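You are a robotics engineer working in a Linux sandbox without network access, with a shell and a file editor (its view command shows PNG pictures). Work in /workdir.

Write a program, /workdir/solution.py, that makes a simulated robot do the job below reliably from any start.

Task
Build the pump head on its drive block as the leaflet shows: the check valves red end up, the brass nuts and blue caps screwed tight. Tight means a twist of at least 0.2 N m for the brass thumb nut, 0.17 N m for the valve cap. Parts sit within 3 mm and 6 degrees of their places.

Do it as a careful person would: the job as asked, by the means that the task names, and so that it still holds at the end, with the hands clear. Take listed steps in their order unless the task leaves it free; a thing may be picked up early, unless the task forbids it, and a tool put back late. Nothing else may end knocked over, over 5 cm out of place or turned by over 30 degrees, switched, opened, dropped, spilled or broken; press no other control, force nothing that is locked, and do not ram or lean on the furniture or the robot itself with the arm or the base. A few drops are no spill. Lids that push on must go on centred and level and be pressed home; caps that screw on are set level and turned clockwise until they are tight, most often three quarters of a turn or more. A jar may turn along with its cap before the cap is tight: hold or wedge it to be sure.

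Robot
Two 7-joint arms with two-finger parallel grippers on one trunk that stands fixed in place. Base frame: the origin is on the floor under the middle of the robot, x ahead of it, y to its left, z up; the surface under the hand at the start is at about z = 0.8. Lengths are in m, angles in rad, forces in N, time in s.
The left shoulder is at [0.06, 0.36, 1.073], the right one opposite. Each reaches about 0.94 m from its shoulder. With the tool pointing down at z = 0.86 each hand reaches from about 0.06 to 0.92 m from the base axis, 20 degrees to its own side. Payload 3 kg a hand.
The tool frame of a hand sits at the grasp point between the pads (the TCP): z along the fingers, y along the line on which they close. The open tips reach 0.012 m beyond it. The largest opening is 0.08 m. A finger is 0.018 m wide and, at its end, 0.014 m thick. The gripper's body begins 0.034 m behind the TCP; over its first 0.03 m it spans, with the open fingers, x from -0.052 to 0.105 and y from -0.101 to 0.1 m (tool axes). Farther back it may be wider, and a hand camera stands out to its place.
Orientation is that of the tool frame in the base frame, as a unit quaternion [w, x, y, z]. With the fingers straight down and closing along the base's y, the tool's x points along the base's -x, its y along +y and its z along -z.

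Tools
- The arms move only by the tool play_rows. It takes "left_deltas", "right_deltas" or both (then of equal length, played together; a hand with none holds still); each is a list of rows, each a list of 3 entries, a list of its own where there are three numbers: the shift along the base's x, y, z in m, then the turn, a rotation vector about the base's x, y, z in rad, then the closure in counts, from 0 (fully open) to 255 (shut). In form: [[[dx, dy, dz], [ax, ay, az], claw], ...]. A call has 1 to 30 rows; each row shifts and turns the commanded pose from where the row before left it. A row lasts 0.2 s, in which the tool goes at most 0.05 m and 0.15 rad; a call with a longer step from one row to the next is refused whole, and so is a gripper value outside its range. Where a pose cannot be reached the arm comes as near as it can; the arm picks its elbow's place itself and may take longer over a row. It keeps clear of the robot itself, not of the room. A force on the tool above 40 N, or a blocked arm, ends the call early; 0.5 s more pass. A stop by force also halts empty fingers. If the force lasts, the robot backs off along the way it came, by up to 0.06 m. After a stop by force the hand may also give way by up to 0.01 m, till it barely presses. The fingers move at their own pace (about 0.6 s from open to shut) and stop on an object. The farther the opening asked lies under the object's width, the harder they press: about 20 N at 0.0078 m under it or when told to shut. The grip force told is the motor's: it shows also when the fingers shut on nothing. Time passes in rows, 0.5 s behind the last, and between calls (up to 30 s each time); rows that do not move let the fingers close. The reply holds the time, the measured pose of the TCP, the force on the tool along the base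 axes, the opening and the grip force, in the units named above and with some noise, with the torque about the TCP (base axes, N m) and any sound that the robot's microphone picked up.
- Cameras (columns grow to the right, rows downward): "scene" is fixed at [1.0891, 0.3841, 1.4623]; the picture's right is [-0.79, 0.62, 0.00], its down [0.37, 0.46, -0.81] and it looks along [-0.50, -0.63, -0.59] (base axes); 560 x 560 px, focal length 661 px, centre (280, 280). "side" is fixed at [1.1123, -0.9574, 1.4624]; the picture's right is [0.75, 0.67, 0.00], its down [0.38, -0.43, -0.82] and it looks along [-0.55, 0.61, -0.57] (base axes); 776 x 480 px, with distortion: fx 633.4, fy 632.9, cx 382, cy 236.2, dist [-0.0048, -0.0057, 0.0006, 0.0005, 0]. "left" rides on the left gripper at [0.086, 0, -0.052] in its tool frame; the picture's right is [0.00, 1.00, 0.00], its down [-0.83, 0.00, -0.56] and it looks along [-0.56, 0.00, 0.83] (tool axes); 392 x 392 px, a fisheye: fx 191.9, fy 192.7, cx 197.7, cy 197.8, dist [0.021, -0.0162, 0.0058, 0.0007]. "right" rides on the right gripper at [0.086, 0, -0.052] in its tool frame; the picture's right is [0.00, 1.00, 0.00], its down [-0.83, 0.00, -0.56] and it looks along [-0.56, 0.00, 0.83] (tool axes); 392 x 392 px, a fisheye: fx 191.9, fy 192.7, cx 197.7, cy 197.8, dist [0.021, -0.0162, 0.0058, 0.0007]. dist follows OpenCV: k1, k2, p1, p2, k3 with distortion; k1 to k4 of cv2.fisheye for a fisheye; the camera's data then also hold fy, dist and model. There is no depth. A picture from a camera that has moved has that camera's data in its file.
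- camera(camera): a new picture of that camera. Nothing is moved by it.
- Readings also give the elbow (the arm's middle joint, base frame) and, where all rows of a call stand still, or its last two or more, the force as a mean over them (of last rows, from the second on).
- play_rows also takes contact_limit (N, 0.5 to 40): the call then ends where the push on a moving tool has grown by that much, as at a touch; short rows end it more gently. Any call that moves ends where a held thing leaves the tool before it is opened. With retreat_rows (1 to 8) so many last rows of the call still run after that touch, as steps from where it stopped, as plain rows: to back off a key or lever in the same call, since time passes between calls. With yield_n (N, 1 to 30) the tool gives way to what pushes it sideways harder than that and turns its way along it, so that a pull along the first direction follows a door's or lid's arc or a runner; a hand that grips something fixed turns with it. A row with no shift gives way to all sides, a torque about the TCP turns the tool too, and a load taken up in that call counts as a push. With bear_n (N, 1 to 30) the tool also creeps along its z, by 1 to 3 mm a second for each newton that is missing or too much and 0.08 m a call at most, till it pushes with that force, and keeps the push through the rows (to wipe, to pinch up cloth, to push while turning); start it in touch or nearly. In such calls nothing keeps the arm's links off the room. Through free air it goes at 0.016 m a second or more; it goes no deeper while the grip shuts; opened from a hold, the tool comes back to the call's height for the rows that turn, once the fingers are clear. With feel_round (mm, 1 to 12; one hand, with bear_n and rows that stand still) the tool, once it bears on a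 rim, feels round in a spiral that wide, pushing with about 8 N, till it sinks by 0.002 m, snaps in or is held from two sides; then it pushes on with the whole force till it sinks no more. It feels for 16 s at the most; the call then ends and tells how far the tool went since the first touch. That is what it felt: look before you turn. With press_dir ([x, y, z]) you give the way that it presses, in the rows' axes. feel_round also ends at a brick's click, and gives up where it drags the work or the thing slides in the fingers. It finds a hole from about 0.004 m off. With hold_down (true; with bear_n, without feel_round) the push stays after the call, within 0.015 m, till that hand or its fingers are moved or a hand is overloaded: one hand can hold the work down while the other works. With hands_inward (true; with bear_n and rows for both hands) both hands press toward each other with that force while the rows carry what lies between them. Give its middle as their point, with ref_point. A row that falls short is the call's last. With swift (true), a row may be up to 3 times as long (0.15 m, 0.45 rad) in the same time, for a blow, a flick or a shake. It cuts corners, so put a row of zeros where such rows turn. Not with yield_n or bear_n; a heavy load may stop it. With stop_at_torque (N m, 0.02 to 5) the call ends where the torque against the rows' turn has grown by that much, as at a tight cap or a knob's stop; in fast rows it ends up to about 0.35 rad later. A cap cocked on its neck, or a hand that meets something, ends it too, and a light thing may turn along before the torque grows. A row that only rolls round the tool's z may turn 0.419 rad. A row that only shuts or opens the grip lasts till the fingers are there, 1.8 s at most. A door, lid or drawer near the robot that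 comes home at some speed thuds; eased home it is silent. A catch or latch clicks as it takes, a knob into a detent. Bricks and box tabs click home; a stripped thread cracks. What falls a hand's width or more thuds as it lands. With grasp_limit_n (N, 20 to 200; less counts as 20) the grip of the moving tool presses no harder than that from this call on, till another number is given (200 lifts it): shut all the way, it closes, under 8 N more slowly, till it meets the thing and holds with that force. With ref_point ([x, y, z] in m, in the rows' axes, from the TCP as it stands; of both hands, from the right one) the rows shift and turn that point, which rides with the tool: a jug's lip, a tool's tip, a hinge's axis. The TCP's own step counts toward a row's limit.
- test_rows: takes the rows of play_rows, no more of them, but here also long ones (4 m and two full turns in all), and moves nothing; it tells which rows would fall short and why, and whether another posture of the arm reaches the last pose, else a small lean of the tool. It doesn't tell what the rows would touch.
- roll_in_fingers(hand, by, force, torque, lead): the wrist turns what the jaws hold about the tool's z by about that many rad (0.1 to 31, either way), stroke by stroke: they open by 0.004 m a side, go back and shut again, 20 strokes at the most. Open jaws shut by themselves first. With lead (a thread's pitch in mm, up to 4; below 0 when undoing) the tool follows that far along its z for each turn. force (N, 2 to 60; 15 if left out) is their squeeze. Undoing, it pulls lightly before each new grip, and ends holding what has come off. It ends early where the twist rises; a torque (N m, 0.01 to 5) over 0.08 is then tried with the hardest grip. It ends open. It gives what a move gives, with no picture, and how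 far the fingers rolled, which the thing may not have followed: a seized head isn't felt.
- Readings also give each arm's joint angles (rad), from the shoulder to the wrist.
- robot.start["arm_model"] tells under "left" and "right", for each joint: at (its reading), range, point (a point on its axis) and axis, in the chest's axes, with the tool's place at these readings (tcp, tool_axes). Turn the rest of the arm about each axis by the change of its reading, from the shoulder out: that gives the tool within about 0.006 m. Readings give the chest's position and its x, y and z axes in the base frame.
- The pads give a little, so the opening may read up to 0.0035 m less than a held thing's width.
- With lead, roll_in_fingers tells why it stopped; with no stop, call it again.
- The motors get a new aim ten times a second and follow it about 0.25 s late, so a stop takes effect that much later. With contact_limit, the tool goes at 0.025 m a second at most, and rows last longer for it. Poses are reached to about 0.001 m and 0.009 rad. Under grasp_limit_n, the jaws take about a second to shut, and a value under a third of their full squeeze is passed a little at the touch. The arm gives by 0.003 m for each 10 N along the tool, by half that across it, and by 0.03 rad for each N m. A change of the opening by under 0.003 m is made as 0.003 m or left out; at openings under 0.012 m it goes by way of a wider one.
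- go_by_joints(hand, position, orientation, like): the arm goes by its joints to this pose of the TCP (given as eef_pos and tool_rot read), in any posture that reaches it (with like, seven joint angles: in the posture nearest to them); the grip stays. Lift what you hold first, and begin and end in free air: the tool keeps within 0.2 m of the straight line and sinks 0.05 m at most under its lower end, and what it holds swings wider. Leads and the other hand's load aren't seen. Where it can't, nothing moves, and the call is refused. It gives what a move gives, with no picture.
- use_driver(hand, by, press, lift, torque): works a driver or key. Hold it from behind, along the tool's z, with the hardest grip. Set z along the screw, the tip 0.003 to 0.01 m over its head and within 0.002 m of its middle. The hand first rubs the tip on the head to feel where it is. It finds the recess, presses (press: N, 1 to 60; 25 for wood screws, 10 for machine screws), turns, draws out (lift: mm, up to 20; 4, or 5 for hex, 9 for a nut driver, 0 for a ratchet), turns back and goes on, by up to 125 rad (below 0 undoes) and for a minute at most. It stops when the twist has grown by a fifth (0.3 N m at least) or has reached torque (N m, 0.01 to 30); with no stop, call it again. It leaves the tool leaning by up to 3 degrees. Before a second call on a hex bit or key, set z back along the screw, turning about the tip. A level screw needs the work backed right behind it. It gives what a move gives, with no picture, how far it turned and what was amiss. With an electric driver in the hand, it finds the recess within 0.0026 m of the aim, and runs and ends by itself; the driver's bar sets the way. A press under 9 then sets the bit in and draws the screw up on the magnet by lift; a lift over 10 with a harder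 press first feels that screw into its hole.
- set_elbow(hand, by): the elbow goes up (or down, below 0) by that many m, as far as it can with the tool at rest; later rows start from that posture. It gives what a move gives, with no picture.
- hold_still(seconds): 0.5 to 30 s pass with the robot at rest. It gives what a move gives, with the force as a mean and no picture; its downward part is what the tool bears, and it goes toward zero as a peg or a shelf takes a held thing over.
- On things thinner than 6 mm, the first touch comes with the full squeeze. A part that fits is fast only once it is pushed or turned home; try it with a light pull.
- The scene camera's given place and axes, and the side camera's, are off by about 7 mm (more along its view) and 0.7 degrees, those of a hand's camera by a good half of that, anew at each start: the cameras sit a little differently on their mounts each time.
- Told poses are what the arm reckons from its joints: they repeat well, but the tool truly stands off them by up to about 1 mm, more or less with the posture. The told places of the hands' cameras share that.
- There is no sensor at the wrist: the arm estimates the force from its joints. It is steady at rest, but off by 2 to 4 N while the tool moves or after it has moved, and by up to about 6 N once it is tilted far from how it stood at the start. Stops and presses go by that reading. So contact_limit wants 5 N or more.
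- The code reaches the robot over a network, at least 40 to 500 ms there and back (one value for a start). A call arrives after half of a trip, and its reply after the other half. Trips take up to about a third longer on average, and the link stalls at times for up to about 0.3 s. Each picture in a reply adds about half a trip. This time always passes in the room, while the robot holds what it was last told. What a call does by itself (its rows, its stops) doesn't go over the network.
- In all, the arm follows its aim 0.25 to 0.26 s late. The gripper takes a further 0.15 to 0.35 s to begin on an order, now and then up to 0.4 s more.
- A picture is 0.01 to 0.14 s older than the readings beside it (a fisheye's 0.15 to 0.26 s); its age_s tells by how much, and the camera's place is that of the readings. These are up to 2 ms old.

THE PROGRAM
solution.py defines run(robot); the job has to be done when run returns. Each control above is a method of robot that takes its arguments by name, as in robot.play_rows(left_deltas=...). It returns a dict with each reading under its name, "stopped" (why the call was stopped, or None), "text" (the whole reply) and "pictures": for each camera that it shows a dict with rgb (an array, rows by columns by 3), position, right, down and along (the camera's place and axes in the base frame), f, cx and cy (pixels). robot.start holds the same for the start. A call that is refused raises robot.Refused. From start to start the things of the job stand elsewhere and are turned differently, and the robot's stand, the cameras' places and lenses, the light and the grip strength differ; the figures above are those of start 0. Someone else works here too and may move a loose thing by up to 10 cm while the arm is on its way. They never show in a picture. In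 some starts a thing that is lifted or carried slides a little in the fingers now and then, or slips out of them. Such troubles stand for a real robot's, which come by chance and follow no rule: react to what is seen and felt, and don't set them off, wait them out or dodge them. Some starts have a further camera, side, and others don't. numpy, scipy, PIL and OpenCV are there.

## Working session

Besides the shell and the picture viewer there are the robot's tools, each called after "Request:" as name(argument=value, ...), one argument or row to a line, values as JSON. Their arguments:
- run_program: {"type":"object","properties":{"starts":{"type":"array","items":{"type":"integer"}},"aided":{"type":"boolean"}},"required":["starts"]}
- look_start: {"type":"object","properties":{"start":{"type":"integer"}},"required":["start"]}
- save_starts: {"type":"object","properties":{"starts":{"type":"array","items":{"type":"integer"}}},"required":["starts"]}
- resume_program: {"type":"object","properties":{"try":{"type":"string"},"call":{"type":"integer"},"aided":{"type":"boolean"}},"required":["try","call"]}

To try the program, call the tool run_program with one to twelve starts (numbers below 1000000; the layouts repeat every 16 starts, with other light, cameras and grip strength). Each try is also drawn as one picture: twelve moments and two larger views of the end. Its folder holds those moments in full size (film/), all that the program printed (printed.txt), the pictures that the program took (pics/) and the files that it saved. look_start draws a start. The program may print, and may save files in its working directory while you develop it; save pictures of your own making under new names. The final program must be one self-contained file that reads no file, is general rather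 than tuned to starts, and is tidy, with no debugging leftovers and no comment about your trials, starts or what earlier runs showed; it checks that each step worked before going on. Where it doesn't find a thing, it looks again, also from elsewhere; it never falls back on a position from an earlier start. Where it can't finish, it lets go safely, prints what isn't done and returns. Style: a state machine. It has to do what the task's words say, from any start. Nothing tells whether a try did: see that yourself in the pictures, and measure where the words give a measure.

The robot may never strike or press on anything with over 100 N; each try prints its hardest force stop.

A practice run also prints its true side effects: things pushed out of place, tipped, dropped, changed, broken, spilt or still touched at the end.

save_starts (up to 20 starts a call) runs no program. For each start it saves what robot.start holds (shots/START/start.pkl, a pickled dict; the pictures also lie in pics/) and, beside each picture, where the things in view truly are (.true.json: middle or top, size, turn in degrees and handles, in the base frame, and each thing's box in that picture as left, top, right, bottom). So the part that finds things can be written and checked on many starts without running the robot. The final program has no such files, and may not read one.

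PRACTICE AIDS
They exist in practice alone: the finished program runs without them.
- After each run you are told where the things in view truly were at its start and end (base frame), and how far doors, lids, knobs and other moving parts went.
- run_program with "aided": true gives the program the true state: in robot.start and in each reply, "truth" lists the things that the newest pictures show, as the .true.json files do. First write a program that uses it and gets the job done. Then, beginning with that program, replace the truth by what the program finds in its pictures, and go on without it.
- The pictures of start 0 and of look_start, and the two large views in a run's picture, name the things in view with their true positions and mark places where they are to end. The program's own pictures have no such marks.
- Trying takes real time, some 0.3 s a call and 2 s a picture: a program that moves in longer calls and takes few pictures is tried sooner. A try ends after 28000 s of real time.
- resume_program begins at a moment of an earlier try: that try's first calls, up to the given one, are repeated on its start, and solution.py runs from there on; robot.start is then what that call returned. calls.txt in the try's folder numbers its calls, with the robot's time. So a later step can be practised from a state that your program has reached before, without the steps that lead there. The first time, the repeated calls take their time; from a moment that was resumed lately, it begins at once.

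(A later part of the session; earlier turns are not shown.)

```bash
cd /workdir && cat src/50_plan.py src/35_scene.py
```

```text
# ---------------------------------------------------------------------------- planning

# How each kind of part is gripped and fitted, in the leaflet's order.  `width` lies between the
# pads and `grip` is the height of the grasp point over the part's foot.  The finger tips can
# press on it at the height `top`, standing `tips` apart.  `places` lie along the block, on the
# `base` part.  The foot meets the base at the height `entry`, slides in as far as `stop` and
# ends at `seat`; a threaded part gets there along its `pitch`, and has to take a `twist`.
Fitting = namedtuple("Fitting", "shape width grip top tips places base entry stop seat pitch twist",
                     defaults=(0, 0))
BORES, STUDS = (-BORE_X, BORE_X), (-STUD_X, STUD_X)
FITTINGS = (
    Fitting(PISTON, 0.0138, 0.037, 0.066, 0.0, BORES, BLOCK, 0.05, 0.036, 0.026),
    Fitting(PLATE, 0.032, 0.022, 0.018, 0.013, (0,), BLOCK, 0.105, 0.0525, 0.05),
    Fitting(SEAL, 0.0138, 0.0138, 0.0088, 0.008, BORES, PLATE, 0.092, 0.069, 0.068),
    Fitting(HEAD, 0.032, 0.022, 0.028, 0.013, (0,), BLOCK, 0.105, 0.068, 0.068),
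    Fitting(NUT, 0.0256, 0.016, 0.017, 0.016, STUDS, BLOCK, 0.105, 0.1018, 0.096, 0.001, 0.2),
    Fitting(VALVE, 0.0098, 0.026, 0.024, 0.0, BORES, HEAD, 0.11, 0.098, 0.096),
    Fitting(CAP, 0.0226, 0.024, 0.026, 0.013, BORES, HEAD, 0.12, 0.1084, 0.104, 0.0015, 0.17),
    Fitting(LINK, 0.063, 0.025, 0.0248, 0.055, (0,), HEAD, 0.13, 0.127, 0.122))
# From what tilt off a resting pose, and from what height, a part that is let go settles in it.
LEEWAY = {PISTON: (0.16, 0.002), PLATE: (0.93, 0.02), SEAL: (0.6, 0.01), HEAD: (0.6, 0.032),
          NUT: (0.4, 0.008), VALVE: (0.2, 0.003), CAP: (0.35, 0.004), LINK: (0.09, 0.002)}
LEANS = (0.0, 0.2, -0.2, 0.35, -0.35, 0.48, -0.48, -0.53, 0.58, -0.58, 0.7, 0.8, 0.9)
OFF_CENTRE = {PLATE: (0, 0.008, 0.02, 0.035), HEAD: (0, 0.006, 0.012)}  # where else pads may take them
MOST_LEAN = 1.42
LEANING = tuple((lean, 0.0) for lean in LEANS)
SLANTS = tuple(itertools.product(LEANS, (0.0, 0.12, -0.12, 0.24, -0.24)))
PLUMB, NEAR_PLUMB = ((0.0, 0.0),), ((0.0, 0.0), (0.2, 0.0), (-0.2, 0.0))
ALL_ROUND = np.arange(24) * math.tau / 24
PLAY = 0.017  # how much wider than a part the fingers open
SNUG_PLAY = 0.007
PAD = 0.007  # how far beyond the grasp point the pads take hold
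TIPS = 0.012  # how far the finger tips reach beyond it
SKIM = 0.0018  # how close the hand may come to what a part rests on
PLUG_WIDTH, PORT_WIDTH, ROD_WIDTH = 0.013, 0.0158, 0.005
PINCH_OPENING = 0.05
STROKE = 3.0  # the most that the wrist turns in one go

# How to go about a grasp: the gap to keep from things, how much wider than the part to open, how
# far beside the pads' middle the part may lie, and whether they may close on it at any angle.
Manner = namedtuple("Manner", "gap play offsets skew")
ROOMY = Manner(0.003, PLAY, (0,), False)
SNUG = Manner(0.0008, SNUG_PLAY, (0, 0.003, -0.003, 0.006, -0.006), False)
SKEW = Manner(0.0015, SNUG_PLAY, (0, 0.004, -0.004), True)
Grasp = namedtuple("Grasp", "cost arm stance hold width opening skew")
Spot = namedtuple("Spot", "pose stance")  # where a part comes to rest, and where the hand lets go


def near(cloud, point, distance):
    return cloud[norm(cloud[:, :2] - point[:2]) < distance]


def turns_of(part):
    """The turns about its axis that leave a part looking the same."""
    if abs(part.pose[2, 2]) < 0.99:
        return np.zeros(1)
    return ALL_ROUND if part.shape.is_round else np.array([0, math.pi])


def no_worse(part):
    """The tilts at which a part may be laid down, the most upright first."""
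    return [tilt for tilt in (0.0, LYING, OVERTURNED) if tilt < part.tilt + 0.4]


def over_floor(stance, opening, floor=BENCH):
    """The stance, raised if the hand would otherwise touch the floor."""
    return raised(stance, max(0.0, floor + SKIM - hand_floor(stance, opening)))


def handles(fitting, tilt):
    """Where a part can be gripped squarely: the pads' middle, the line on which they close, and the width."""
    shape, width, level = fitting.shape, fitting.width, fitting.grip - PAD
    lines = heading(ALL_ROUND)
    if shape is LINK:
        yield from (((0, 0, z), line, width) for z in (level, level + 0.004) for line in lines[::12])
        yield from (((x, 0, level), line, PLUG_WIDTH) for x in BORES for line in lines)
        return
    if shape is HEAD and tilt > 0.6:
        yield from (((x, 0, 0.0415), line, PORT_WIDTH) for x in BORES for line in lines[::12])
    across = [(shape.height - level if tilt > 2.8 else level, width)]
    if shape is PISTON and tilt > 0.6:
        across += [(0.012, width), (0.056, ROD_WIDTH)]
    length = shape.height if shape.is_round else shape.solids[0].high[2]
    for x in {sign * x for x in OFF_CENTRE.get(shape, [0]) for sign in BOTH}:
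        yield from (((x, 0, z), line, wide) for z, wide in across
                    for line in (lines if shape.is_round else lines[6::12]))
        yield from (((x, 0, length / 2), sign * UP, length) for sign in BOTH)


def skew_handles(part):
    """The like for pads that close on a part at any angle, and turn it as they do."""
    for line in heading(ALL_ROUND) @ part.pose[:3, :3]:
        width = np.ptp(part.shape.cloud @ line)
        if width < FULL_OPENING - SNUG_PLAY:
            yield part.shape.middle, line, width


def grasps(arm, part, fitting, slants, manner=ROOMY):
    """The ways in which an arm can reach for a part and grip it, the plainest first.

    A grasp that is rolled tips the part as the pads close on it.
    """
    easy, floor, lying = arm.easy_yaw(part.middle), part.floor, abs(part.pose[2, 2]) < 0.8
    offsets = [0] if part.shape in OFF_CENTRE else manner.offsets
    options = []
    for point, line, width in skew_handles(part) if manner.skew else handles(fitting, part.tilt):
        line = part.pose[:3, :3] @ line
        if abs(line[2]) < 0.1:
            yaw = math.atan2(line[1], line[0]) + math.pi / 2
            cost = 15 * math.dist(point, (0, 0, fitting.grip - PAD)) + 0.08 * abs(wrap(yaw - easy))
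            options += [(cost + 15 * abs(offset) + max(lean, -1.5 * lean) + 5 * abs(roll),
                         tuple(point), offset, yaw, lean, roll, width)
                        for lean, roll in slants for offset in offsets]
    for cost, point, offset, yaw, lean, roll, width in sorted(options):
        point = apply(part.pose, point) + offset * heading(yaw)
        opening = min(width + manner.play, FULL_OPENING)
        stance = over_floor(backed(stance_at(point, yaw, lean, roll), PAD), opening, floor)
        tool = pose_of(stance)
        tips = apply(tool, [(x, 0, TIPS) for x in (-0.009, 0.009)])[:, 2].min()
        if tips < (point[2] - 0.002 if lying else floor + part.shape.height - 0.004):
            if roll:
                tool = nudged(tool, turn=-roll * tool[:3, 0], about=apply(tool, (0, 0, PAD)))
            yield Grasp(cost, arm, stance, inverse(tool) @ part.pose, width, opening, manner.skew)


def is_free(grasp, cloud, gap):
    """Whether the arm can come down into a grasp, with so much to spare."""
    arm, stance = grasp.arm, grasp.stance
    if arm.spare_reach(stance) < gap or arm.spare_reach(raised(stance, 0.07)) < gap:
        return False
    cloud = cloud[cloud[:, 2] > hand_floor(stance, grasp.opening) - SKIM + 0.0005]
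    return all(arm.room(raised(stance, by), cloud, grasp.opening, False) > gap
               for by in (0, 0.02, 0.04, 0.06))


def way_to_lay(shape, grasp, tilt, care=1.0):
    """How to tip a gripped part and let it go on the bench, for it to settle at a tilt.

    Only the share `care` of the part's leeway is used.  Returns a Spot, or None.
    """
    tool = pose_of(grasp.stance)
    part = Thing(shape, tool @ grasp.hold)
    hinges = [unit(np.cross(UP, part.pose[:3, 2]))]
    if part.tilt > 2.8:
        hinges = [sign * (tool[:3, 1] if shape.is_round else part.pose[:3, 0]) for sign in BOTH]
    slack, fall = care * np.array(LEEWAY[shape])
    whole = tilt - part.tilt
    angles = whole - math.copysign(1, whole) * np.linspace(0, min(slack, abs(whole)), 12)
    turns = Rotation.from_rotvec([angle * hinge for angle in angles for hinge in hinges])
    ups = turns.inv().apply(UP).T
    lowest = (part.cloud() @ ups).min(0)
    drops = lowest + SKIM - (apply(tool, hand_corners(grasp.opening)) @ ups).min(0)
    for best in np.flatnonzero((drops < fall) & (tool[:3, 2] @ ups < -math.cos(MOST_LEAN)))[:1]:
        move = nudged(np.eye(4), turn=turns[best].as_rotvec(), about=part.middle * [1, 1, 0])
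        move[2, 3] = BENCH + max(drops[best], 0.0) - lowest[best]
        return Spot(Thing(shape, move @ part.pose).resting(tilt).pose, stance_of(move @ tool))
    return None


def placings(arm, part, hold, cloud, opening, rise, yaw, gap=0.002):
    """The turns about its axis in which a held part can be put at its pose, those near `yaw` first."""
    stances = {turn: stance_of(part.pose @ upright(0, 0, 0, turn) @ inverse(hold)) for turn in turns_of(part)}
    for turn in sorted(stances, key=lambda t: abs(wrap(stances[t][3] - yaw))):
        way = [raised(stances[turn], by) for by in (0, rise / 3, rise)]
        if (all(arm.spare_reach(stance) > gap for stance in way)
                and all(arm.room(stance, cloud, opening, False) > gap for stance in way)):
            yield turn


def side_gap(shape, pose, cloud):
    """The room around a shape that rests on the bench."""
    into = inverse(upright(*pose[:3, 3], yaw_of(pose)))
    own = apply(into @ pose, shape.cloud)[:, :2]
    return box_gap(apply(into, cloud)[:, :2], own.min(0), own.max(0)).min(initial=1.0)


def free_spots(part, builder, cloud, room):
    """Poses on the bench to which a part can be shifted and turned, in the builder's reach.

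    The nearest come first, as far as they have `room` around them.
    """
    spots = grid_of(np.arange(0.44, 0.84, 0.02), np.arange(-0.6, 0.61, 0.02), [part.middle[2]])
    away = norm((spots - builder.shoulder)[:, :2])
    spots = spots[(away > 0.42) & (away < 0.77)]
    gaps = KDTree(cloud[:, :2]).query(spots[:, :2])[0]
    order = np.argsort(norm(spots - part.middle) + 2 * np.maximum(room - gaps, 0))
    count = {1: 12, 2: 6}.get(len(turns_of(part)), 1)
    turns = [(-1) ** k * ((k + 1) // 2) * math.pi / 6 for k in range(count)]
    for spot in spots[order][gaps[order] > 0.04]:
        for turn in turns:
            pose = nudged(part.pose, spot - part.middle, turn * UP, part.middle)
            if side_gap(part.shape, pose, near(cloud, spot, 0.15)) > 0.025:
                yield pose


def clear_sector(arm, stance, sink, cloud, opening):
    """The headings between which the hand can turn on the spot while it sinks by so much."""
    def clear(yaw):
        turned = stance_at(stance[:3], yaw)
        return all(arm.spare_reach(s) > 0.001 and arm.room(s, cloud, opening, False) > 0.0015
                   for s in (turned, raised(turned, -sink)))

    low, high = ([stance[3], *itertools.takewhile(clear, stance[3] + sign * ALL_ROUND[1:])][-1]
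                 for sign in BOTH)
    easy = stance[3] + wrap(arm.easy_yaw(stance[:3]) - stance[3])
    middle = min(max(easy, low + STROKE / 2), high - STROKE / 2)
    return max(low, middle - STROKE / 2), min(high, middle + STROKE / 2)


def touching(arm, point):
    """The least leaning stance in which the shut finger tips touch a point from above."""
    outward = bearing(arm.shoulder, point)
    for lean in np.arange(0.3, 0.91, 0.05):
        stance = stance_at(point - 0.002 * heading(outward) + 0.015 * UP, outward, lean)
        if min(arm.spare_reach(raised(stance, by)) for by in (-0.004, 0.06)) > 0.002:
            return stance
    return None


def drag_way(arm, part, cloud):
    """The stances that draw a part toward the arm by its top, so that nothing is in the way."""
    body = part.shape.solids[0]
    points = apply(part.pose @ body.place, body.cloud())
    top = np.append(points.mean(0)[:2], points[:, 2].max())
    inward = bearing(top, arm.shoulder)
    for length, beyond, turn in grid_of((0.09, 0.07, 0.05), (0.008, 0), (0, 0.3, -0.3, 0.6, -0.6)):
        shifts = np.linspace(0, length, 10)[:, None] * heading(inward + turn)
        way = [touching(arm, top - beyond * heading(inward) + shift) for shift in shifts]
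        if all(stance is not None and arm.room(stance, cloud, 0.0) > 0.004
               and side_gap(part.shape, nudged(part.pose, shift), cloud) > 0.012
               for stance, shift in zip(way, shifts)):
            return way
    raise Trouble(f"the {part.shape.name} cannot be drawn nearer")


def leaflet_track(home, offset):
    """The leaflet's pose when slid outward by so much: square to the bench, along its near edge."""
    share = min(1.0, offset / 0.2)
    askew = wrap(2 * yaw_of(home) - math.pi) / 2
    return nudged(home, (-0.05 * share, math.copysign(offset, home[1, 3]), 0), -share * askew * UP)


def leaflet_way(arm, leaflet, home, offset, cloud):
    """The stances in which a hand that pinches the leaflet's inner edge slides it to an offset."""
    sheet = LEAFLET.solids[0]
    inner = -math.copysign(1, home[1, 0] * home[1, 3])
    offsets = np.linspace(abs(leaflet.pose[1, 3] - home[1, 3]), offset, 21)
    poses = [leaflet.pose] + [leaflet_track(home, by) for by in offsets[1:]]
    for slant, up, flip in grid_of((0.35, 0.5, 0.15), (-0.02, 0.01, -0.05, 0.04, 0.07), (1, -1)):
        fingers, closing = np.array([-inner * math.cos(slant), -math.sin(slant), 0]), flip * inner * UP
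        pinch = frame((inner * (sheet.high[0] - 0.008), up, sheet.low[2] / 2))
        pinch[:3, :3] = np.column_stack([np.cross(closing, fingers), closing, fingers])
        way = [stance_of(pose @ sheet.place @ pinch) for pose in poses]
        if all(arm.spare_reach(stance) > 0.004 and arm.room(stance, cloud, PINCH_OPENING) > 0.012
               and hand_floor(stance, PINCH_OPENING) > BENCH + 0.012
               for stance in way + [backed(way[0], 0.05), backed(way[-1], 0.05)]):
            return way
    raise Trouble("the leaflet cannot be slid along")

# ---------------------------------------------------------------------------- what is known

STOCK = {PISTON_HOLDER: 1, VALVE_HOLDER: 1, PLATE: 1, HEAD: 1, CAP: 2, NUT: 2, LINK: 1, SEAL: 2,
         VALVE: 2, PISTON: 2}
POCKETS = {PISTON: (PISTON_HOLDER, (-0.075, -0.03, 0.03, 0.075)),
           VALVE: (VALVE_HOLDER, (-0.02, 0.02))}
POCKET_FLOOR = 0.006
FLAT_ON_BENCH = np.array([0.01, 0.01, 0.00001, 0.0001, 0.0001, 0.2])
CLOSE_UP = np.array([0.003, 0.003, 0.0005, 0.002, 0.002, 0.05])
SEEN = 0.42  # the rating from which a thing counts as seen
NOTHING = np.zeros((0, 3))


def overlap(a, b):
    """Whether two things claim the same room: the core of the smaller lies within the larger."""
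    small, large = sorted((a, b), key=lambda thing: thing.shape.radius)
    if norm(small.middle - large.middle) > small.shape.radius + large.shape.radius:
        return False
    spokes = thinned(small.cloud()) - small.middle
    return large.contains(small.middle + np.vstack([0.2 * spokes, 0.6 * spokes])).any()


def around(point, distance):
    return point[:2] - distance, point[:2] + distance


def within(area, point, margin=0.0):
    return (area[0] - margin < point[:2]).all() and (point[:2] < area[1] + margin).all()


def find_leaflet(views, area):
    finds = ranked(Find(support(thing, best_views(thing, views, [])), thing)
                   for _, thing in spot(LEAFLET, Chart(views, area), 5, reach=10))
    note("leaflet", finds)
    if not finds or finds[0].merit < 0.55:
        raise Trouble("the leaflet is not to be seen")
    return finds[0].thing


class Scene:
    """The things that have been found, with their poses."""

    def __init__(self):
        self.things = []
        self.astray = set()  # the kinds of which one has been lost from sight
        self.illusions = []  # finds that did not bear a closer look

    def all_of(self, shape):
        return [thing for thing in self.things if thing.shape is shape]

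    @property
    def block(self):
        return self.all_of(BLOCK)[0]

    @property
    def leaflet(self):
        return self.all_of(LEAFLET)[0]

    def missing(self):
        return [shape for shape in STOCK if len(self.all_of(shape)) < STOCK[shape]]

    def others(self, *things):
        return [thing for thing in self.things if thing not in things and not thing.held]

    def forget(self, thing):
        self.things.remove(thing)
        self.astray.add(thing.shape)

    def cloud(self, *but):
        return np.vstack([NOTHING] + [thing.cloud() for thing in self.others(*but)])

    def move(self, thing, pose):
        """Notes a new pose.  The fitted parts go along with the block."""
        for part in self.things:
            if part.fitted and thing.shape is BLOCK:
                part.pose = pose @ inverse(thing.pose) @ part.pose
        thing.pose = pose

    def measure(self, thing, views, spread=CLOSE_UP):
        """Refines a thing's pose.  Tells whether the views show it there."""
        shifts = [0 * UP] + [0.004 * way for way in heading(np.arange(6)) if spread[0] > 0.002]
        merit, found = ranked(try_guess(thing.shape, nudged(thing.pose, shift), views, self.others(thing), spread, 5.0)
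                              for shift in shifts)[0]
        note("measure", thing, found, merit, views)
        if merit > SEEN:
            self.move(thing, levelled(found, thing.pose))
        return merit > SEEN

    def calibrate(self, block, views):
        """Corrects the cameras' mounts on the block.  Tells whether the views then agree."""
        before = {view.mount: view.mount.error for view in views}
        trial = Thing(BLOCK, upright(*block.pose[:2, 3], BENCH, yaw_of(block.pose)))
        for reach in (9, 4):
            fit([trial], views, FLAT_ON_BENCH, reach, self.others(block), calibrate=True)
        merit = rating(trial, views, self.others(block))
        note("calibrate", merit, trial, views)
        if merit > SEEN:
            self.move(block, trial.pose)
        else:
            for mount, error in before.items():
                mount.correct(error - mount.error)
        return merit > SEEN

    def find_landmarks(self, views):
        """Finds the block and the leaflet, and roughly calibrates the cameras."""
        self.things = []
        finds = ranked(spot(BLOCK, Chart(views, WORK_AREA), 3, reach=8))
        block = next((thing for _, thing in finds if self.calibrate(thing, views)), None)
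        if block is None:
            raise Trouble("the drive block is not to be seen")
        self.things = [block, find_leaflet(views, WORK_AREA)]

    def follow_block(self, views):
        """Finds the block again, near where it was."""
        block, before = self.block, self.block.pose
        finds = ranked(spot(BLOCK, Chart(views, around(block.middle, 0.25)), 3, reach=6))
        note("block", finds)
        for _, found in finds:
            turned = found.pose[:3, 0] @ before[:3, 0] < 0
            self.move(block, found.pose @ upright(0, 0, 0, math.pi * turned))
            if self.measure(block, views):
                return
        self.move(block, before)

    def check_stock(self, views, area):
        """Follows the block if it has been moved, and forgets loose things that are gone."""
        for thing in self.others(self.leaflet):
            if thing.fitted or not within(area, thing.middle) or not best_views(thing, views, self.others()):
                continue
            if self.measure(thing, views):
                continue
            if thing.shape is BLOCK:
                self.follow_block(views)
            else:
                self.forget(thing)

    def in_pockets(self, shape, views):
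        holder, pockets = POCKETS.get(shape, (None, ()))
        for thing, x in itertools.product(self.all_of(holder), pockets):
            guess = thing.pose @ frame((x, 0, POCKET_FLOOR))
            merit, found = try_guess(shape, guess, views, self.others(), CLOSE_UP)
            yield Find(merit, Thing(shape, levelled(found, guess)))

    def plausible(self, thing):
        """Whether a thing would be free of the others, and borne by the bench or by one of them."""
        others, points = self.others(), thing.cloud()
        under = points[points[:, 2] < thing.floor + 0.002] - 0.004 * UP
        return not any(overlap(thing, other) for other in others) and (
            thing.floor < BENCH + 0.005 or any(other.contains(under).any() for other in others))

    def charts_for_falls(self, views, area):
        """Charts of the bench and of the flat tops on it, wherever a falling part can land."""
        yield Chart(views, area, [self.leaflet])
        for thing in self.others(self.leaflet):
            if thing.tilt < 0.1 and within(area, thing.middle, thing.shape.radius):
                for box in (solid for solid in thing.shape.solids if isinstance(solid, Box)):
                    points = apply(thing.pose, box.cloud())
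                    low, high = points.min(0), points.max(0)
                    yield Chart(views, (low[:2] - 0.04, high[:2] + 0.04), [self.leaflet], high[2])

    def take_stock(self, views, area):
        """Looks in the views for what is missing, the larger things first."""
        bench = Chart(views, area, [self.block, self.leaflet])
        for shape in self.missing():
            fell = shape in self.astray and len(shape.tilts) > 1
            charts = self.charts_for_falls(views, area) if fell else [bench]
            finds = [find for chart in charts for tilt in (shape.tilts if fell else [0.0])
                     for find in spot(shape, chart, STOCK[shape] + 2, tilt, admit=self.plausible)]
            finds = ranked(self.discounted(*find) for find in [*finds, *self.in_pockets(shape, views)])
            note("stock", shape, finds)
            for merit, found in finds:
                known = self.all_of(shape)
                if merit > SEEN and len(known) < STOCK[shape] and not any(
                        overlap(found, thing) for thing in known):
                    found.doubtful = fell
                    self.things.append(found)

    def discounted(self, merit, thing):
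        doubts = sum(other.shape is thing.shape and overlap(other, thing) for other in self.illusions)
        return Find(merit * 0.75 ** doubts, thing)
```

```bash
cd /workdir && cat src/20_view.py src/30_find.py
```

```text
# ---------------------------------------------------------------------------- pictures

CAMERA_AT = np.array([0.0865, 0.0, -0.052])
CAMERA_SLANT = 0.597


def finger_boxes(opening):
    """The fingers in the tool frame, as (low corner, high corner)."""
    boxes = []
    for sign in BOTH:
        for wide, inner, outer, z0, z1 in ((0.0092, 0, 0.014, -0.012, 0.012),
                                           (0.0115, 0.003, 0.021, -0.018, -0.008),
                                           (0.0115, 0.003, 0.028, -0.034, -0.018)):
            y0, y1 = sorted(sign * (opening / 2 + y) for y in (inner, outer))
            boxes.append((np.array([-wide, y0, z0]), np.array([wide, y1, z1])))
    return boxes


PALM = (np.array([-0.032, -0.102, -0.1]), np.array([0.032, 0.102, -0.034]))
PALM_SPOTS = np.array([(0.028, y, z) for y in np.linspace(-0.012, 0.012, 9) for z in (-0.052, -0.058)])
# The hue of each paint and its latitude, in degrees, and the chroma from which it counts.
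PAINTS = {"red": (2, 8, 22), "orange": (18, 7, 30), "brass": (43, 7, 35), "tan": (37, 9, 14),
          "cream": (40, 20, 6), "green": (107, 25, 6), "blue": (-136, 20, 22)}


def sample(image, pixels, order=cv2.INTER_LINEAR):
    """The image's values at any array of pixel places."""
    flat = pixels.reshape(-1, 2).astype(np.float32)
    padded = np.zeros((max(1, math.ceil(len(flat) / 512)) * 512, 2), np.float32)
    padded[:len(flat)] = flat
    values = cv2.remap(image, padded.reshape(-1, 512, 2), None, order,
                       borderMode=cv2.BORDER_REPLICATE)
    values = values.reshape(len(padded), -1)[:len(flat)]
    return values.reshape(pixels.shape[:-1] + image.shape[2:])


class Mount:
    """How a hand camera truly sits, against its told place: shift and turn in its own axes."""

    def __init__(self):
        self.error = np.zeros(6)
        self.pose = np.eye(4)
        self.told, self.count = np.eye(4), 0

    def remember(self, told):
        """Averages the camera's told place in the tool frame, for the readings are noisy."""
        self.count += 1
        self.told = nudged(self.told, (told - self.told)[:3, 3] / self.count,
                           turn_between(self.told, told) / self.count)

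    def correct(self, step):
        self.error = self.error + step
        self.pose = frame(self.error[:3], self.error[3:])


class Picture:
    """Pixels, with their colours balanced on the white palm of the hand, and maps made of them."""

    def __init__(self, rgb, palm):
        self.pixels = np.ascontiguousarray(np.asarray(rgb)[..., :3], np.uint8)
        white = np.median(sample(self.pixels, palm), 0) + 1
        self.brightness = white.mean()
        self.gains = (self.brightness / white).astype(np.float32)

    def slopes(self):
        smooth = cv2.GaussianBlur(self.pixels * self.gains, (0, 0), 0.6)
        return [cv2.Scharr(smooth, -1, *way, scale=1 / 32) for way in ((1, 0), (0, 1))]

    @functools.lru_cache(maxsize=40)
    def map(self, kind):
        """The likeness to a paint or, for "edges", the products of the slopes."""
        red, green, blue = cv2.split(self.pixels * self.gains)
        if kind == "edges":
            gx, gy = self.slopes()
            values = cv2.merge([(a * b).sum(-1) for a, b in ((gx, gx), (gx, gy), (gy, gy))])
        elif kind == "white":
            light = cv2.morphologyEx(green, cv2.MORPH_CLOSE, np.ones((5, 5)))
            values = np.clip((light / self.brightness - 0.45) / 0.25, 0, 1)
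        else:
            hue, latitude, least = PAINTS[kind]
            chroma = red - (green + blue) / 2 + 0.866j * (green - blue)
            off = np.angle(chroma * np.exp(-1j * math.radians(hue)), deg=True) / latitude
            power = np.abs(chroma) ** 2
            values = np.exp(-0.5 * off ** 2) * power / (power + least ** 2)
            if kind == "cream":
                values = np.minimum(0.8 * values + 0.5 * self.map("white"), 1)  # strong light bleaches it
        return cv2.GaussianBlur(values.astype(np.float32), (0, 0), 0.7)

    def edge_choices(self, pixels, normals, dark, reach):
        """Edges across each normal, within `reach` pixels: their offsets and their merits."""
        steps = np.arange(-math.ceil(2 * reach) - 1, math.ceil(2 * reach) + 2) / 2
        places = pixels[:, None] + steps[:, None] * normals[:, None]
        gx, gy = (sample(slope, places, cv2.INTER_CUBIC) for slope in self.slopes())
        nx, ny = normals[:, 0, None, None], normals[:, 1, None, None]
        across = gx * nx + gy * ny
        strength = norm(across)
        before, here, after = strength[:, :-2], strength[:, 1:-1], strength[:, 2:]
        peak = (here > before) & (here >= after)
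        peak &= ~dark[:, None] | (across.sum(-1)[:, 1:-1] > 0)
        offsets = steps[1:-1] + peak * 0.25 * (after - before) / np.maximum(
            2 * here - before - after, 1e-6)
        clean = np.maximum(here - 1.2 * norm(gx * ny - gy * nx)[:, 1:-1] - 2.0, 0)
        return offsets, peak * clean / (clean + 8.0)


class View:
    """A picture of a hand camera, with the hand's state and its load when it was taken."""

    def __init__(self, shot, mount, tool, opening, load=None):
        left, _, right = np.linalg.svd(np.array([shot[k] for k in ("right", "down", "along")]).T)
        self.told = frame(shot["position"])
        self.told[:3, :3] = left @ right
        mount.remember(inverse(tool) @ self.told)
        self.mount, self.tool, self.opening = mount, self.told @ inverse(mount.told), opening
        self.load = copy.copy(load)
        self.focal = np.array([shot["f"], shot["fy"]])
        self.centre = np.array([shot["cx"], shot["cy"]])
        self.lens = np.append(np.asarray(shot["dist"])[3::-1], 1.0)
        self.picture = Picture(shot["rgb"], self.project(apply(self.tool, PALM_SPOTS)))

    @property
    def pose(self):
        return self.told @ self.mount.pose

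    @property
    def eye(self):
        return self.pose[:3, 3]

    def in_hand(self):
        """The same view with the tool frame for its world, to look at the load."""
        view = copy.copy(self)
        view.told, view.tool, view.load = inverse(self.tool) @ self.told, np.eye(4), None
        return view

    def project(self, points):
        local = apply(inverse(self.pose), points)
        aside = np.hypot(local[..., 0], local[..., 1]) + 1e-12
        angle = np.arctan2(aside, local[..., 2])
        scale = angle * np.polyval(self.lens, angle * angle) / aside
        return local[..., :2] * scale[..., None] * self.focal + self.centre

    def shows(self, points, margin=3.0):
        """Which points lie in the picture and are not behind the hand or its load."""
        pixels = self.project(points)
        last = np.array(self.picture.pixels.shape[1::-1]) - 1 - margin
        shown = ((pixels > margin) & (pixels < last)).all(1)
        shown &= norm((pixels - self.centre) / self.focal) < 1.04 - margin / self.focal[0]
        into = inverse(self.tool)
        local, eye = apply(into, points[shown]), apply(into, self.eye)
        free = np.ones(len(local), bool)
        for low, high in finger_boxes(self.opening + 0.002) + [PALM]:
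            enter, leave = slab(local, eye - local, low - 0.001, high + 0.001)
            free &= np.maximum(enter.max(1), 0) >= np.minimum(leave.min(1), 1)
        if self.load:
            free &= ~self.load.hides(points[shown], self.eye)
        shown[shown] = free
        return shown


# ---------------------------------------------------------------------------- fitting outlines

ON_BENCH = np.array([0.01, 0.01, 0.0004, 0.002, 0.002, 0.2])
TUMBLED = np.array([0.01, 0.01, 0.002, 0.08, 0.08, 0.2])
MOUNT_SPREAD = np.array([0.004] * 3 + [0.007] * 3)
ARM_SPREAD = np.array([0.0002] * 3 + [0.0007] * 3)
PIXEL_NOISE = 0.6


def in_sight(points, view, blockers, owner):
    """Which points of a thing show in a view, with no other thing before them."""
    shown = view.shows(points)
    for other in blockers:
        if other is not owner:
            shown &= ~other.hides(points, view.eye)
    return shown


class Match:
    """A thing's outline in one view, with the picture's edges near it."""

    def __init__(self, thing, view, blockers, reach):
        eye = view.eye
        points, along, out, dark = thing.shape.outline(apply(inverse(thing.pose), eye))
        points = apply(thing.pose, points)
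        shown = in_sight(points, view, blockers, thing)
        points, self.dark, turn = points[shown], dark[shown], thing.pose[:3, :3].T
        self.pixels = view.project(points)
        slope = (view.project(points[:, None] + 1e-5 * np.eye(3)) - self.pixels[:, None]) / 1e-5
        tangent = np.einsum("ni,nij->nj", along[shown] @ turn, slope)
        normals = unit(tangent[:, ::-1] * [1, -1])
        gain = np.einsum("nij,nj->ni", slope, normals)
        sign = np.where((gain * (out[shown] @ turn)).sum(1) < 0, -1.0, 1.0)[:, None]
        normals, gain = normals * sign, gain * sign
        self.offsets, self.merits = view.picture.edge_choices(self.pixels, normals, self.dark, reach)
        self.by_thing = np.hstack([gain, np.cross(points - thing.middle, gain)])
        axes = view.pose[:3, :3]
        self.by_camera = -np.hstack([gain @ axes, np.cross(points - eye, gain) @ axes])

    def pull(self, moved, blur):
        """Where the edges draw each point, once it has moved so far, and how firmly."""
        near = self.merits * np.exp(-0.5 * ((self.offsets - moved[:, None]) / blur) ** 2)
        total = near.sum(1) + 1e-9
        return (near * self.offsets).sum(1) / total, total / (total + 0.15)


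def fit(things, views, spread=ON_BENCH, reach=5.0, blockers=(), calibrate=False, axes=None):
    """Moves the things till their outlines lie on the edges in the views.

    `spread` tells how far each may plausibly shift and turn, along `axes` (the base's if none).
    With `calibrate` the cameras' mounts are corrected along with them.
    """
    axes = np.kron(np.eye(2), np.eye(3) if axes is None else axes)
    mounts = list(dict.fromkeys(view.mount for view in views)) if calibrate else []
    owners = list(things) + mounts + (list(views) if len(views) > 1 else [])
    slot = {owner: np.arange(6) + 6 * i for i, owner in enumerate(owners)}
    stiffness = np.diag(np.tile(ARM_SPREAD ** -2.0, len(owners)))
    so_far = np.zeros(6 * len(owners))
    for thing in things:
        stiffness[np.ix_(slot[thing], slot[thing])] = axes @ np.diag(spread ** -2.0) @ axes.T
    for mount in mounts:
        stiffness[slot[mount], slot[mount]] = MOUNT_SPREAD ** -2.0
        so_far[slot[mount]] = mount.error
    for span in (reach, max(2.5, reach / 2), 2.0):
        terms = []
        for thing, view in itertools.product(things, views):
            match = Match(thing, view, blockers, span)
            cameras = [owner for owner in (view.mount, view) if owner in slot]
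            terms.append((match, np.concatenate([slot[o] for o in [thing] + cameras]),
                          np.hstack([match.by_thing] + [match.by_camera] * len(cameras))))
        step = np.zeros(len(so_far))
        for blur in np.geomspace(0.6 * span, 0.7, 7):
            normal, force = stiffness.copy(), -stiffness @ so_far
            for match, columns, rows in terms:
                target, weight = match.pull(rows @ step[columns], blur)
                weighted = rows.T * weight / PIXEL_NOISE ** 2
                normal[np.ix_(columns, columns)] += weighted @ rows
                force[columns] += weighted @ target
            step = np.linalg.solve(normal, force)
        for thing in things:
            move = step[slot[thing]]
            thing.pose = nudged(thing.pose, move[:3], move[3:], thing.middle)
        for mount in mounts:
            mount.correct(step[slot[mount]])
        for owner in list(things) + mounts:
            so_far[slot[owner]] += step[slot[owner]]


def support(thing, views, blockers=()):
    """The share of the thing's outline that lies on edges in the views (0 if it hardly shows)."""
    found = []
    for view in views:
        match = Match(thing, view, blockers, 2.0)
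        found.append(match.pull(np.zeros(len(match.pixels)), 0.7)[1])
    found = np.concatenate(found) if found else []
    return float(np.mean(found)) if len(found) >= 8 else 0.0


# ---------------------------------------------------------------------------- finding things

CELL = 0.002
LEVEL = 0.006
WORK_AREA = (np.array([0.24, -0.8]), np.array([1.12, 0.8]))
Mark = namedtuple("Mark", "kind points weights")
Find = namedtuple("Find", "merit thing")


class Chart:
    """Maps of an area from above, at any height over a floor, fused from several views."""
    MESH = 8

    def __init__(self, views, area, blockers=(), floor=BENCH):
        low, high = area
        self.views, self.low, self.blockers, self.floor = views, low, blockers, floor
        self.size = np.ceil((high - low) / CELL / self.MESH).astype(int)
        knots = np.moveaxis(np.indices(self.size), 0, -1) * self.MESH + (self.MESH - 1) / 2
        self.knots = low + knots * CELL
        self.layers = {}

    def sightings(self, height):
        """For each view: the window that it covers, the pixel of each cell there, and its weight."""
        points = np.dstack([self.knots, np.full(self.size, self.floor + height)]).reshape(-1, 3)
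        for view in self.views:
            away = norm(points - view.eye)
            weight = (view.eye[2] - self.floor - height) / away ** 3 * view.shows(points) * (away < 0.62)
            for blocker in self.blockers:
                weight[blocker.hides(points, view.eye, 0.006)] = 0
            weight = np.maximum(weight, 0).reshape(self.size).astype(np.float32)
            x, y, wide, high = cv2.boundingRect((weight > 0).astype(np.uint8))
            if wide:
                window = np.s_[y:y + high, x:x + wide]
                pixels = view.project(points.reshape(*self.size, 3)[window]).astype(np.float32)
                yield (view, np.s_[y * self.MESH:(y + high) * self.MESH, x * self.MESH:(x + wide) * self.MESH],
                       *(cv2.resize(a, None, fx=self.MESH, fy=self.MESH) for a in (pixels, weight[window])))

    def layer(self, kind, level, stride):
        """The likeness to a paint, or the edges as complex numbers at twice their normal's angle."""
        if (kind, level, stride) not in self.layers:
            total = np.zeros(self.size * self.MESH, np.complex64 if kind == "edges" else np.float32)
            weights = np.full(total.shape, 0.5, np.float32)
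            for view, window, pixels, weight in self.sightings(level * LEVEL):
                values = cv2.remap(view.picture.map(kind), pixels, None, cv2.INTER_LINEAR)
                if kind == "edges":
                    uu, uv, vv = cv2.split(values)
                    by_x, by_y = np.gradient(pixels, axis=(0, 1))
                    u, v = np.moveaxis(by_x + 1j * by_y, -1, 0)
                    field = uu * u * u + 2 * uv * u * v + vv * v * v
                    values = field / (np.abs(field) + 1e-6) * (uu + vv) / (uu + vv + 60)
                total[window] += weight * values
                weights[window] += weight
            rows, columns = self.size * self.MESH // stride
            cells = (total / weights)[:rows * stride, :columns * stride]
            self.layers[kind, level, stride] = cells.reshape(rows, stride, columns, stride).mean((1, 3))
        return self.layers[kind, level, stride]

    def peaks(self, marks, turns, stride, count):
        """The places and turns in which marks agree best with the maps, as (score, x, y, turn)."""
        border = math.ceil(max(norm(mark.points[:, :2]).max() for mark in marks) / CELL / stride)
        rows, columns = self.size * self.MESH // stride
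        padded = {}

        def shifted(kind, point):
            key = kind, round(point[2] / LEVEL)
            if key not in padded:
                padded[key] = np.pad(self.layer(*key, stride), border)
            i, j = np.rint(point[:2] / CELL / stride).astype(int) + border
            return padded[key][i:i + rows, j:j + columns]

        best, best_turn = np.zeros((2, rows, columns), np.float32)
        for turn in turns:
            score = np.zeros((rows, columns), np.float32)
            for kind, points, weights in marks:
                weights = np.conj(weights * np.exp(2j * turn)) if kind == "edges" else weights
                for point, weight in zip(apply(upright(0, 0, 0, turn), points), weights.tolist()):
                    score += (weight * shifted(kind, point)).real
            best_turn[score > best] = turn
            best = np.maximum(best, score)
        tops = np.argwhere((best == cv2.dilate(best, np.ones((9, 9)))) & (best > 0.15))
        tops = sorted(tops, key=lambda top: -best[tuple(top)])[:count]
        return [(best[tuple(top)], *(self.low + (top * stride + (stride - 1) / 2) * CELL),
                 best_turn[tuple(top)]) for top in tops]


def thinned(points, most=60):
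    return points[np.unique(np.linspace(0, len(points) - 1, most).astype(int))]


def edge_mark(shape, rest):
    """The level outlines of a shape in a resting pose, as they show from above."""
    points, along, _, _ = shape.outline(apply(inverse(rest), apply(rest, shape.middle) + UP))
    along = along @ rest[:3, :3].T
    kept = thinned(np.flatnonzero(np.abs(along[:, 2]) < 0.3), 90)
    return Mark("edges", apply(rest, points[kept]), -(along[kept] @ [1, 1j, 0]) ** 2 / len(kept))


def top_of(solids, pose):
    return max(apply(pose @ solid.place, solid.cloud())[:, 2].max() for solid in solids)


def shows_paint(shape, pose):
    """Whether a shape has a colour to go by.  A standing piston shows too little of its own."""
    return shape.colour is not None and (shape is not PISTON or pose[2, 2] < 0.8)


def paint_mark(shape, pose):
    """Points within the paint of a shape, as it shows from above, and points close around it."""
    if shape is LEAFLET:
        sheet = grid_of(np.linspace(-0.23, 0.23, 11), (-0.13, -0.1, -0.06, 0, 0.08), [0])
        ahead = np.linspace((-0.19, -0.115, 0), (0.19, -0.115, 0), 9)
        local = np.vstack([apply(shape.painted[0].place, sheet), ahead])
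        points, within = apply(pose, local), (np.abs(local[:, 0]) < 0.2) & (local[:, 2] > 0)
    else:
        top, middle = top_of(shape.painted, pose), apply(pose, shape.middle)
        steps = np.arange(-shape.radius - 0.008, shape.radius + 0.008, 0.0015)
        points = grid_of(middle[0] + steps, middle[1] + steps, [middle[2] - shape.radius])
        local, eye = apply(inverse(pose), points), apply(inverse(pose), middle + 100 * UP)
        within, close, about = (shape.hides(local, eye, grown, shape.painted)
                                for grown in (-0.001, 0.003, 0.006))
        covers = [solid for solid in shape.solids if top_of([solid], pose) > top + 0.02]
        within &= ~shape.hides(local, eye, 0.0, covers)
        kept = np.append(thinned(np.flatnonzero(within), 40),
                         thinned(np.flatnonzero(about & ~close), 30))
        points, within = points[kept], within[kept]
        points[:, 2] = top - 0.004
    return Mark(shape.colour, points, np.where(within, 1 / within.sum(), -0.7 / (~within).sum()))


def best_views(thing, views, blockers):
    """The views that show a thing from nearest by."""
    points = thinned(thing.cloud(), 20)
    worth = {view: in_sight(points, view, blockers, thing).mean() / norm(thing.middle - view.eye)
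             for view in views}
    best = sorted(views, key=worth.get, reverse=True)[:8 if thing.shape is LEAFLET else 4]
    return [view for view in best if worth[view] > 0]


def paint_share(thing, views, blockers):
    """How well a thing's place in the views has its colour, against its surroundings."""
    kind, points, signs = paint_mark(thing.shape, thing.pose)
    total, weights = np.zeros(len(points)), np.full(len(points), 0.3)
    for view in views:
        weight = in_sight(points, view, blockers, thing) / norm(points - view.eye) ** 2
        total += weight * sample(view.picture.map(kind), view.project(points))
        weights += weight
    within = signs > 0
    seen = (weights[within] > 1).mean()
    return max(0.0, total / weights @ np.where(within, signs / max(seen, 0.25), signs))


def rating(thing, views, blockers):
    """From 0 to 1, how well the views show a thing at its pose, by its outline and its colour."""
    edges = support(thing, views, blockers)
    if not shows_paint(thing.shape, thing.pose):
        return edges
    return (edges ** 2 * paint_share(thing, views, blockers)) ** (1 / 3)


def levelled(thing, pose):
    """The pose, slid and turned on its support to where the thing has been measured."""
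    middle = apply(pose, thing.shape.middle)
    return nudged(pose, (thing.middle - middle) * [1, 1, 0], turn_between(pose, thing.pose) * UP, middle)


def try_guess(shape, pose, views, blockers, spread=ON_BENCH, reach=4.0):
    """Refines a guess at a thing's pose on the views, and rates it."""
    thing = Thing(shape, pose)
    views = best_views(thing, views, blockers)
    if views:
        fit([thing], views, spread, reach, blockers)
    if not views or abs((thing.middle - apply(pose, shape.middle))[2]) > 0.0003 + 5 * spread[2]:
        return Find(0.0, thing)
    return Find(rating(thing, views, blockers), thing)


def refined(guess, chart, reach):
    """The find that comes of a guess: flat on the chart's floor, or else leaning on something."""
    flat = abs(math.sin(2 * guess.tilt)) < 0.01
    merit, thing = try_guess(guess.shape, guess.pose, chart.views, chart.blockers,
                             ON_BENCH if flat else TUMBLED, reach)
    if flat:
        return Find(merit, Thing(guess.shape, levelled(thing, guess.pose)))
    gap = thing.floor - chart.floor
    return Find(0.9 * merit * (gap > -0.0025), thing.resting(thing.tilt, chart.floor + max(gap, 0.0)))


def spot(shape, chart, count, tilt=0.0, reach=4.0, admit=lambda thing: True):
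    """The likeliest places of a shape at a tilt on the chart's floor, each refined and rated."""
    standing = tilt in (0.0, OVERTURNED)
    rest = shape.laid(tilt) if tilt else np.eye(4)
    marks = [edge_mark(shape, rest)] + ([paint_mark(shape, rest)] if shows_paint(shape, rest) else [])
    extent = norm(marks[0].points[:, :2]).max()
    stride = 1 + int(extent / 0.06)
    circle = math.pi if standing and shape is not LEAFLET else math.tau
    steps = 1 if standing and shape.is_round else math.ceil(circle * extent / (1.5 * stride * CELL))
    peaks = ((score, upright(x, y, chart.floor, turn))
             for score, x, y, turn in chart.peaks(marks, np.arange(steps) * circle / steps, stride, 8 * count))
    finds = []
    for score, place in itertools.islice((peak for peak in peaks if admit(Thing(shape, peak[1] @ rest))), count):
        for about in (0,) if standing else (0, math.pi):
            merit, thing = refined(Thing(shape, place @ upright(0, 0, 0, about) @ rest), chart, reach)
            if admit(thing):
                finds.append(Find((merit ** 3 * score / len(marks)) ** 0.25, thing))
    return finds


def ranked(finds):
    return sorted(finds, key=lambda find: -find.merit)
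```

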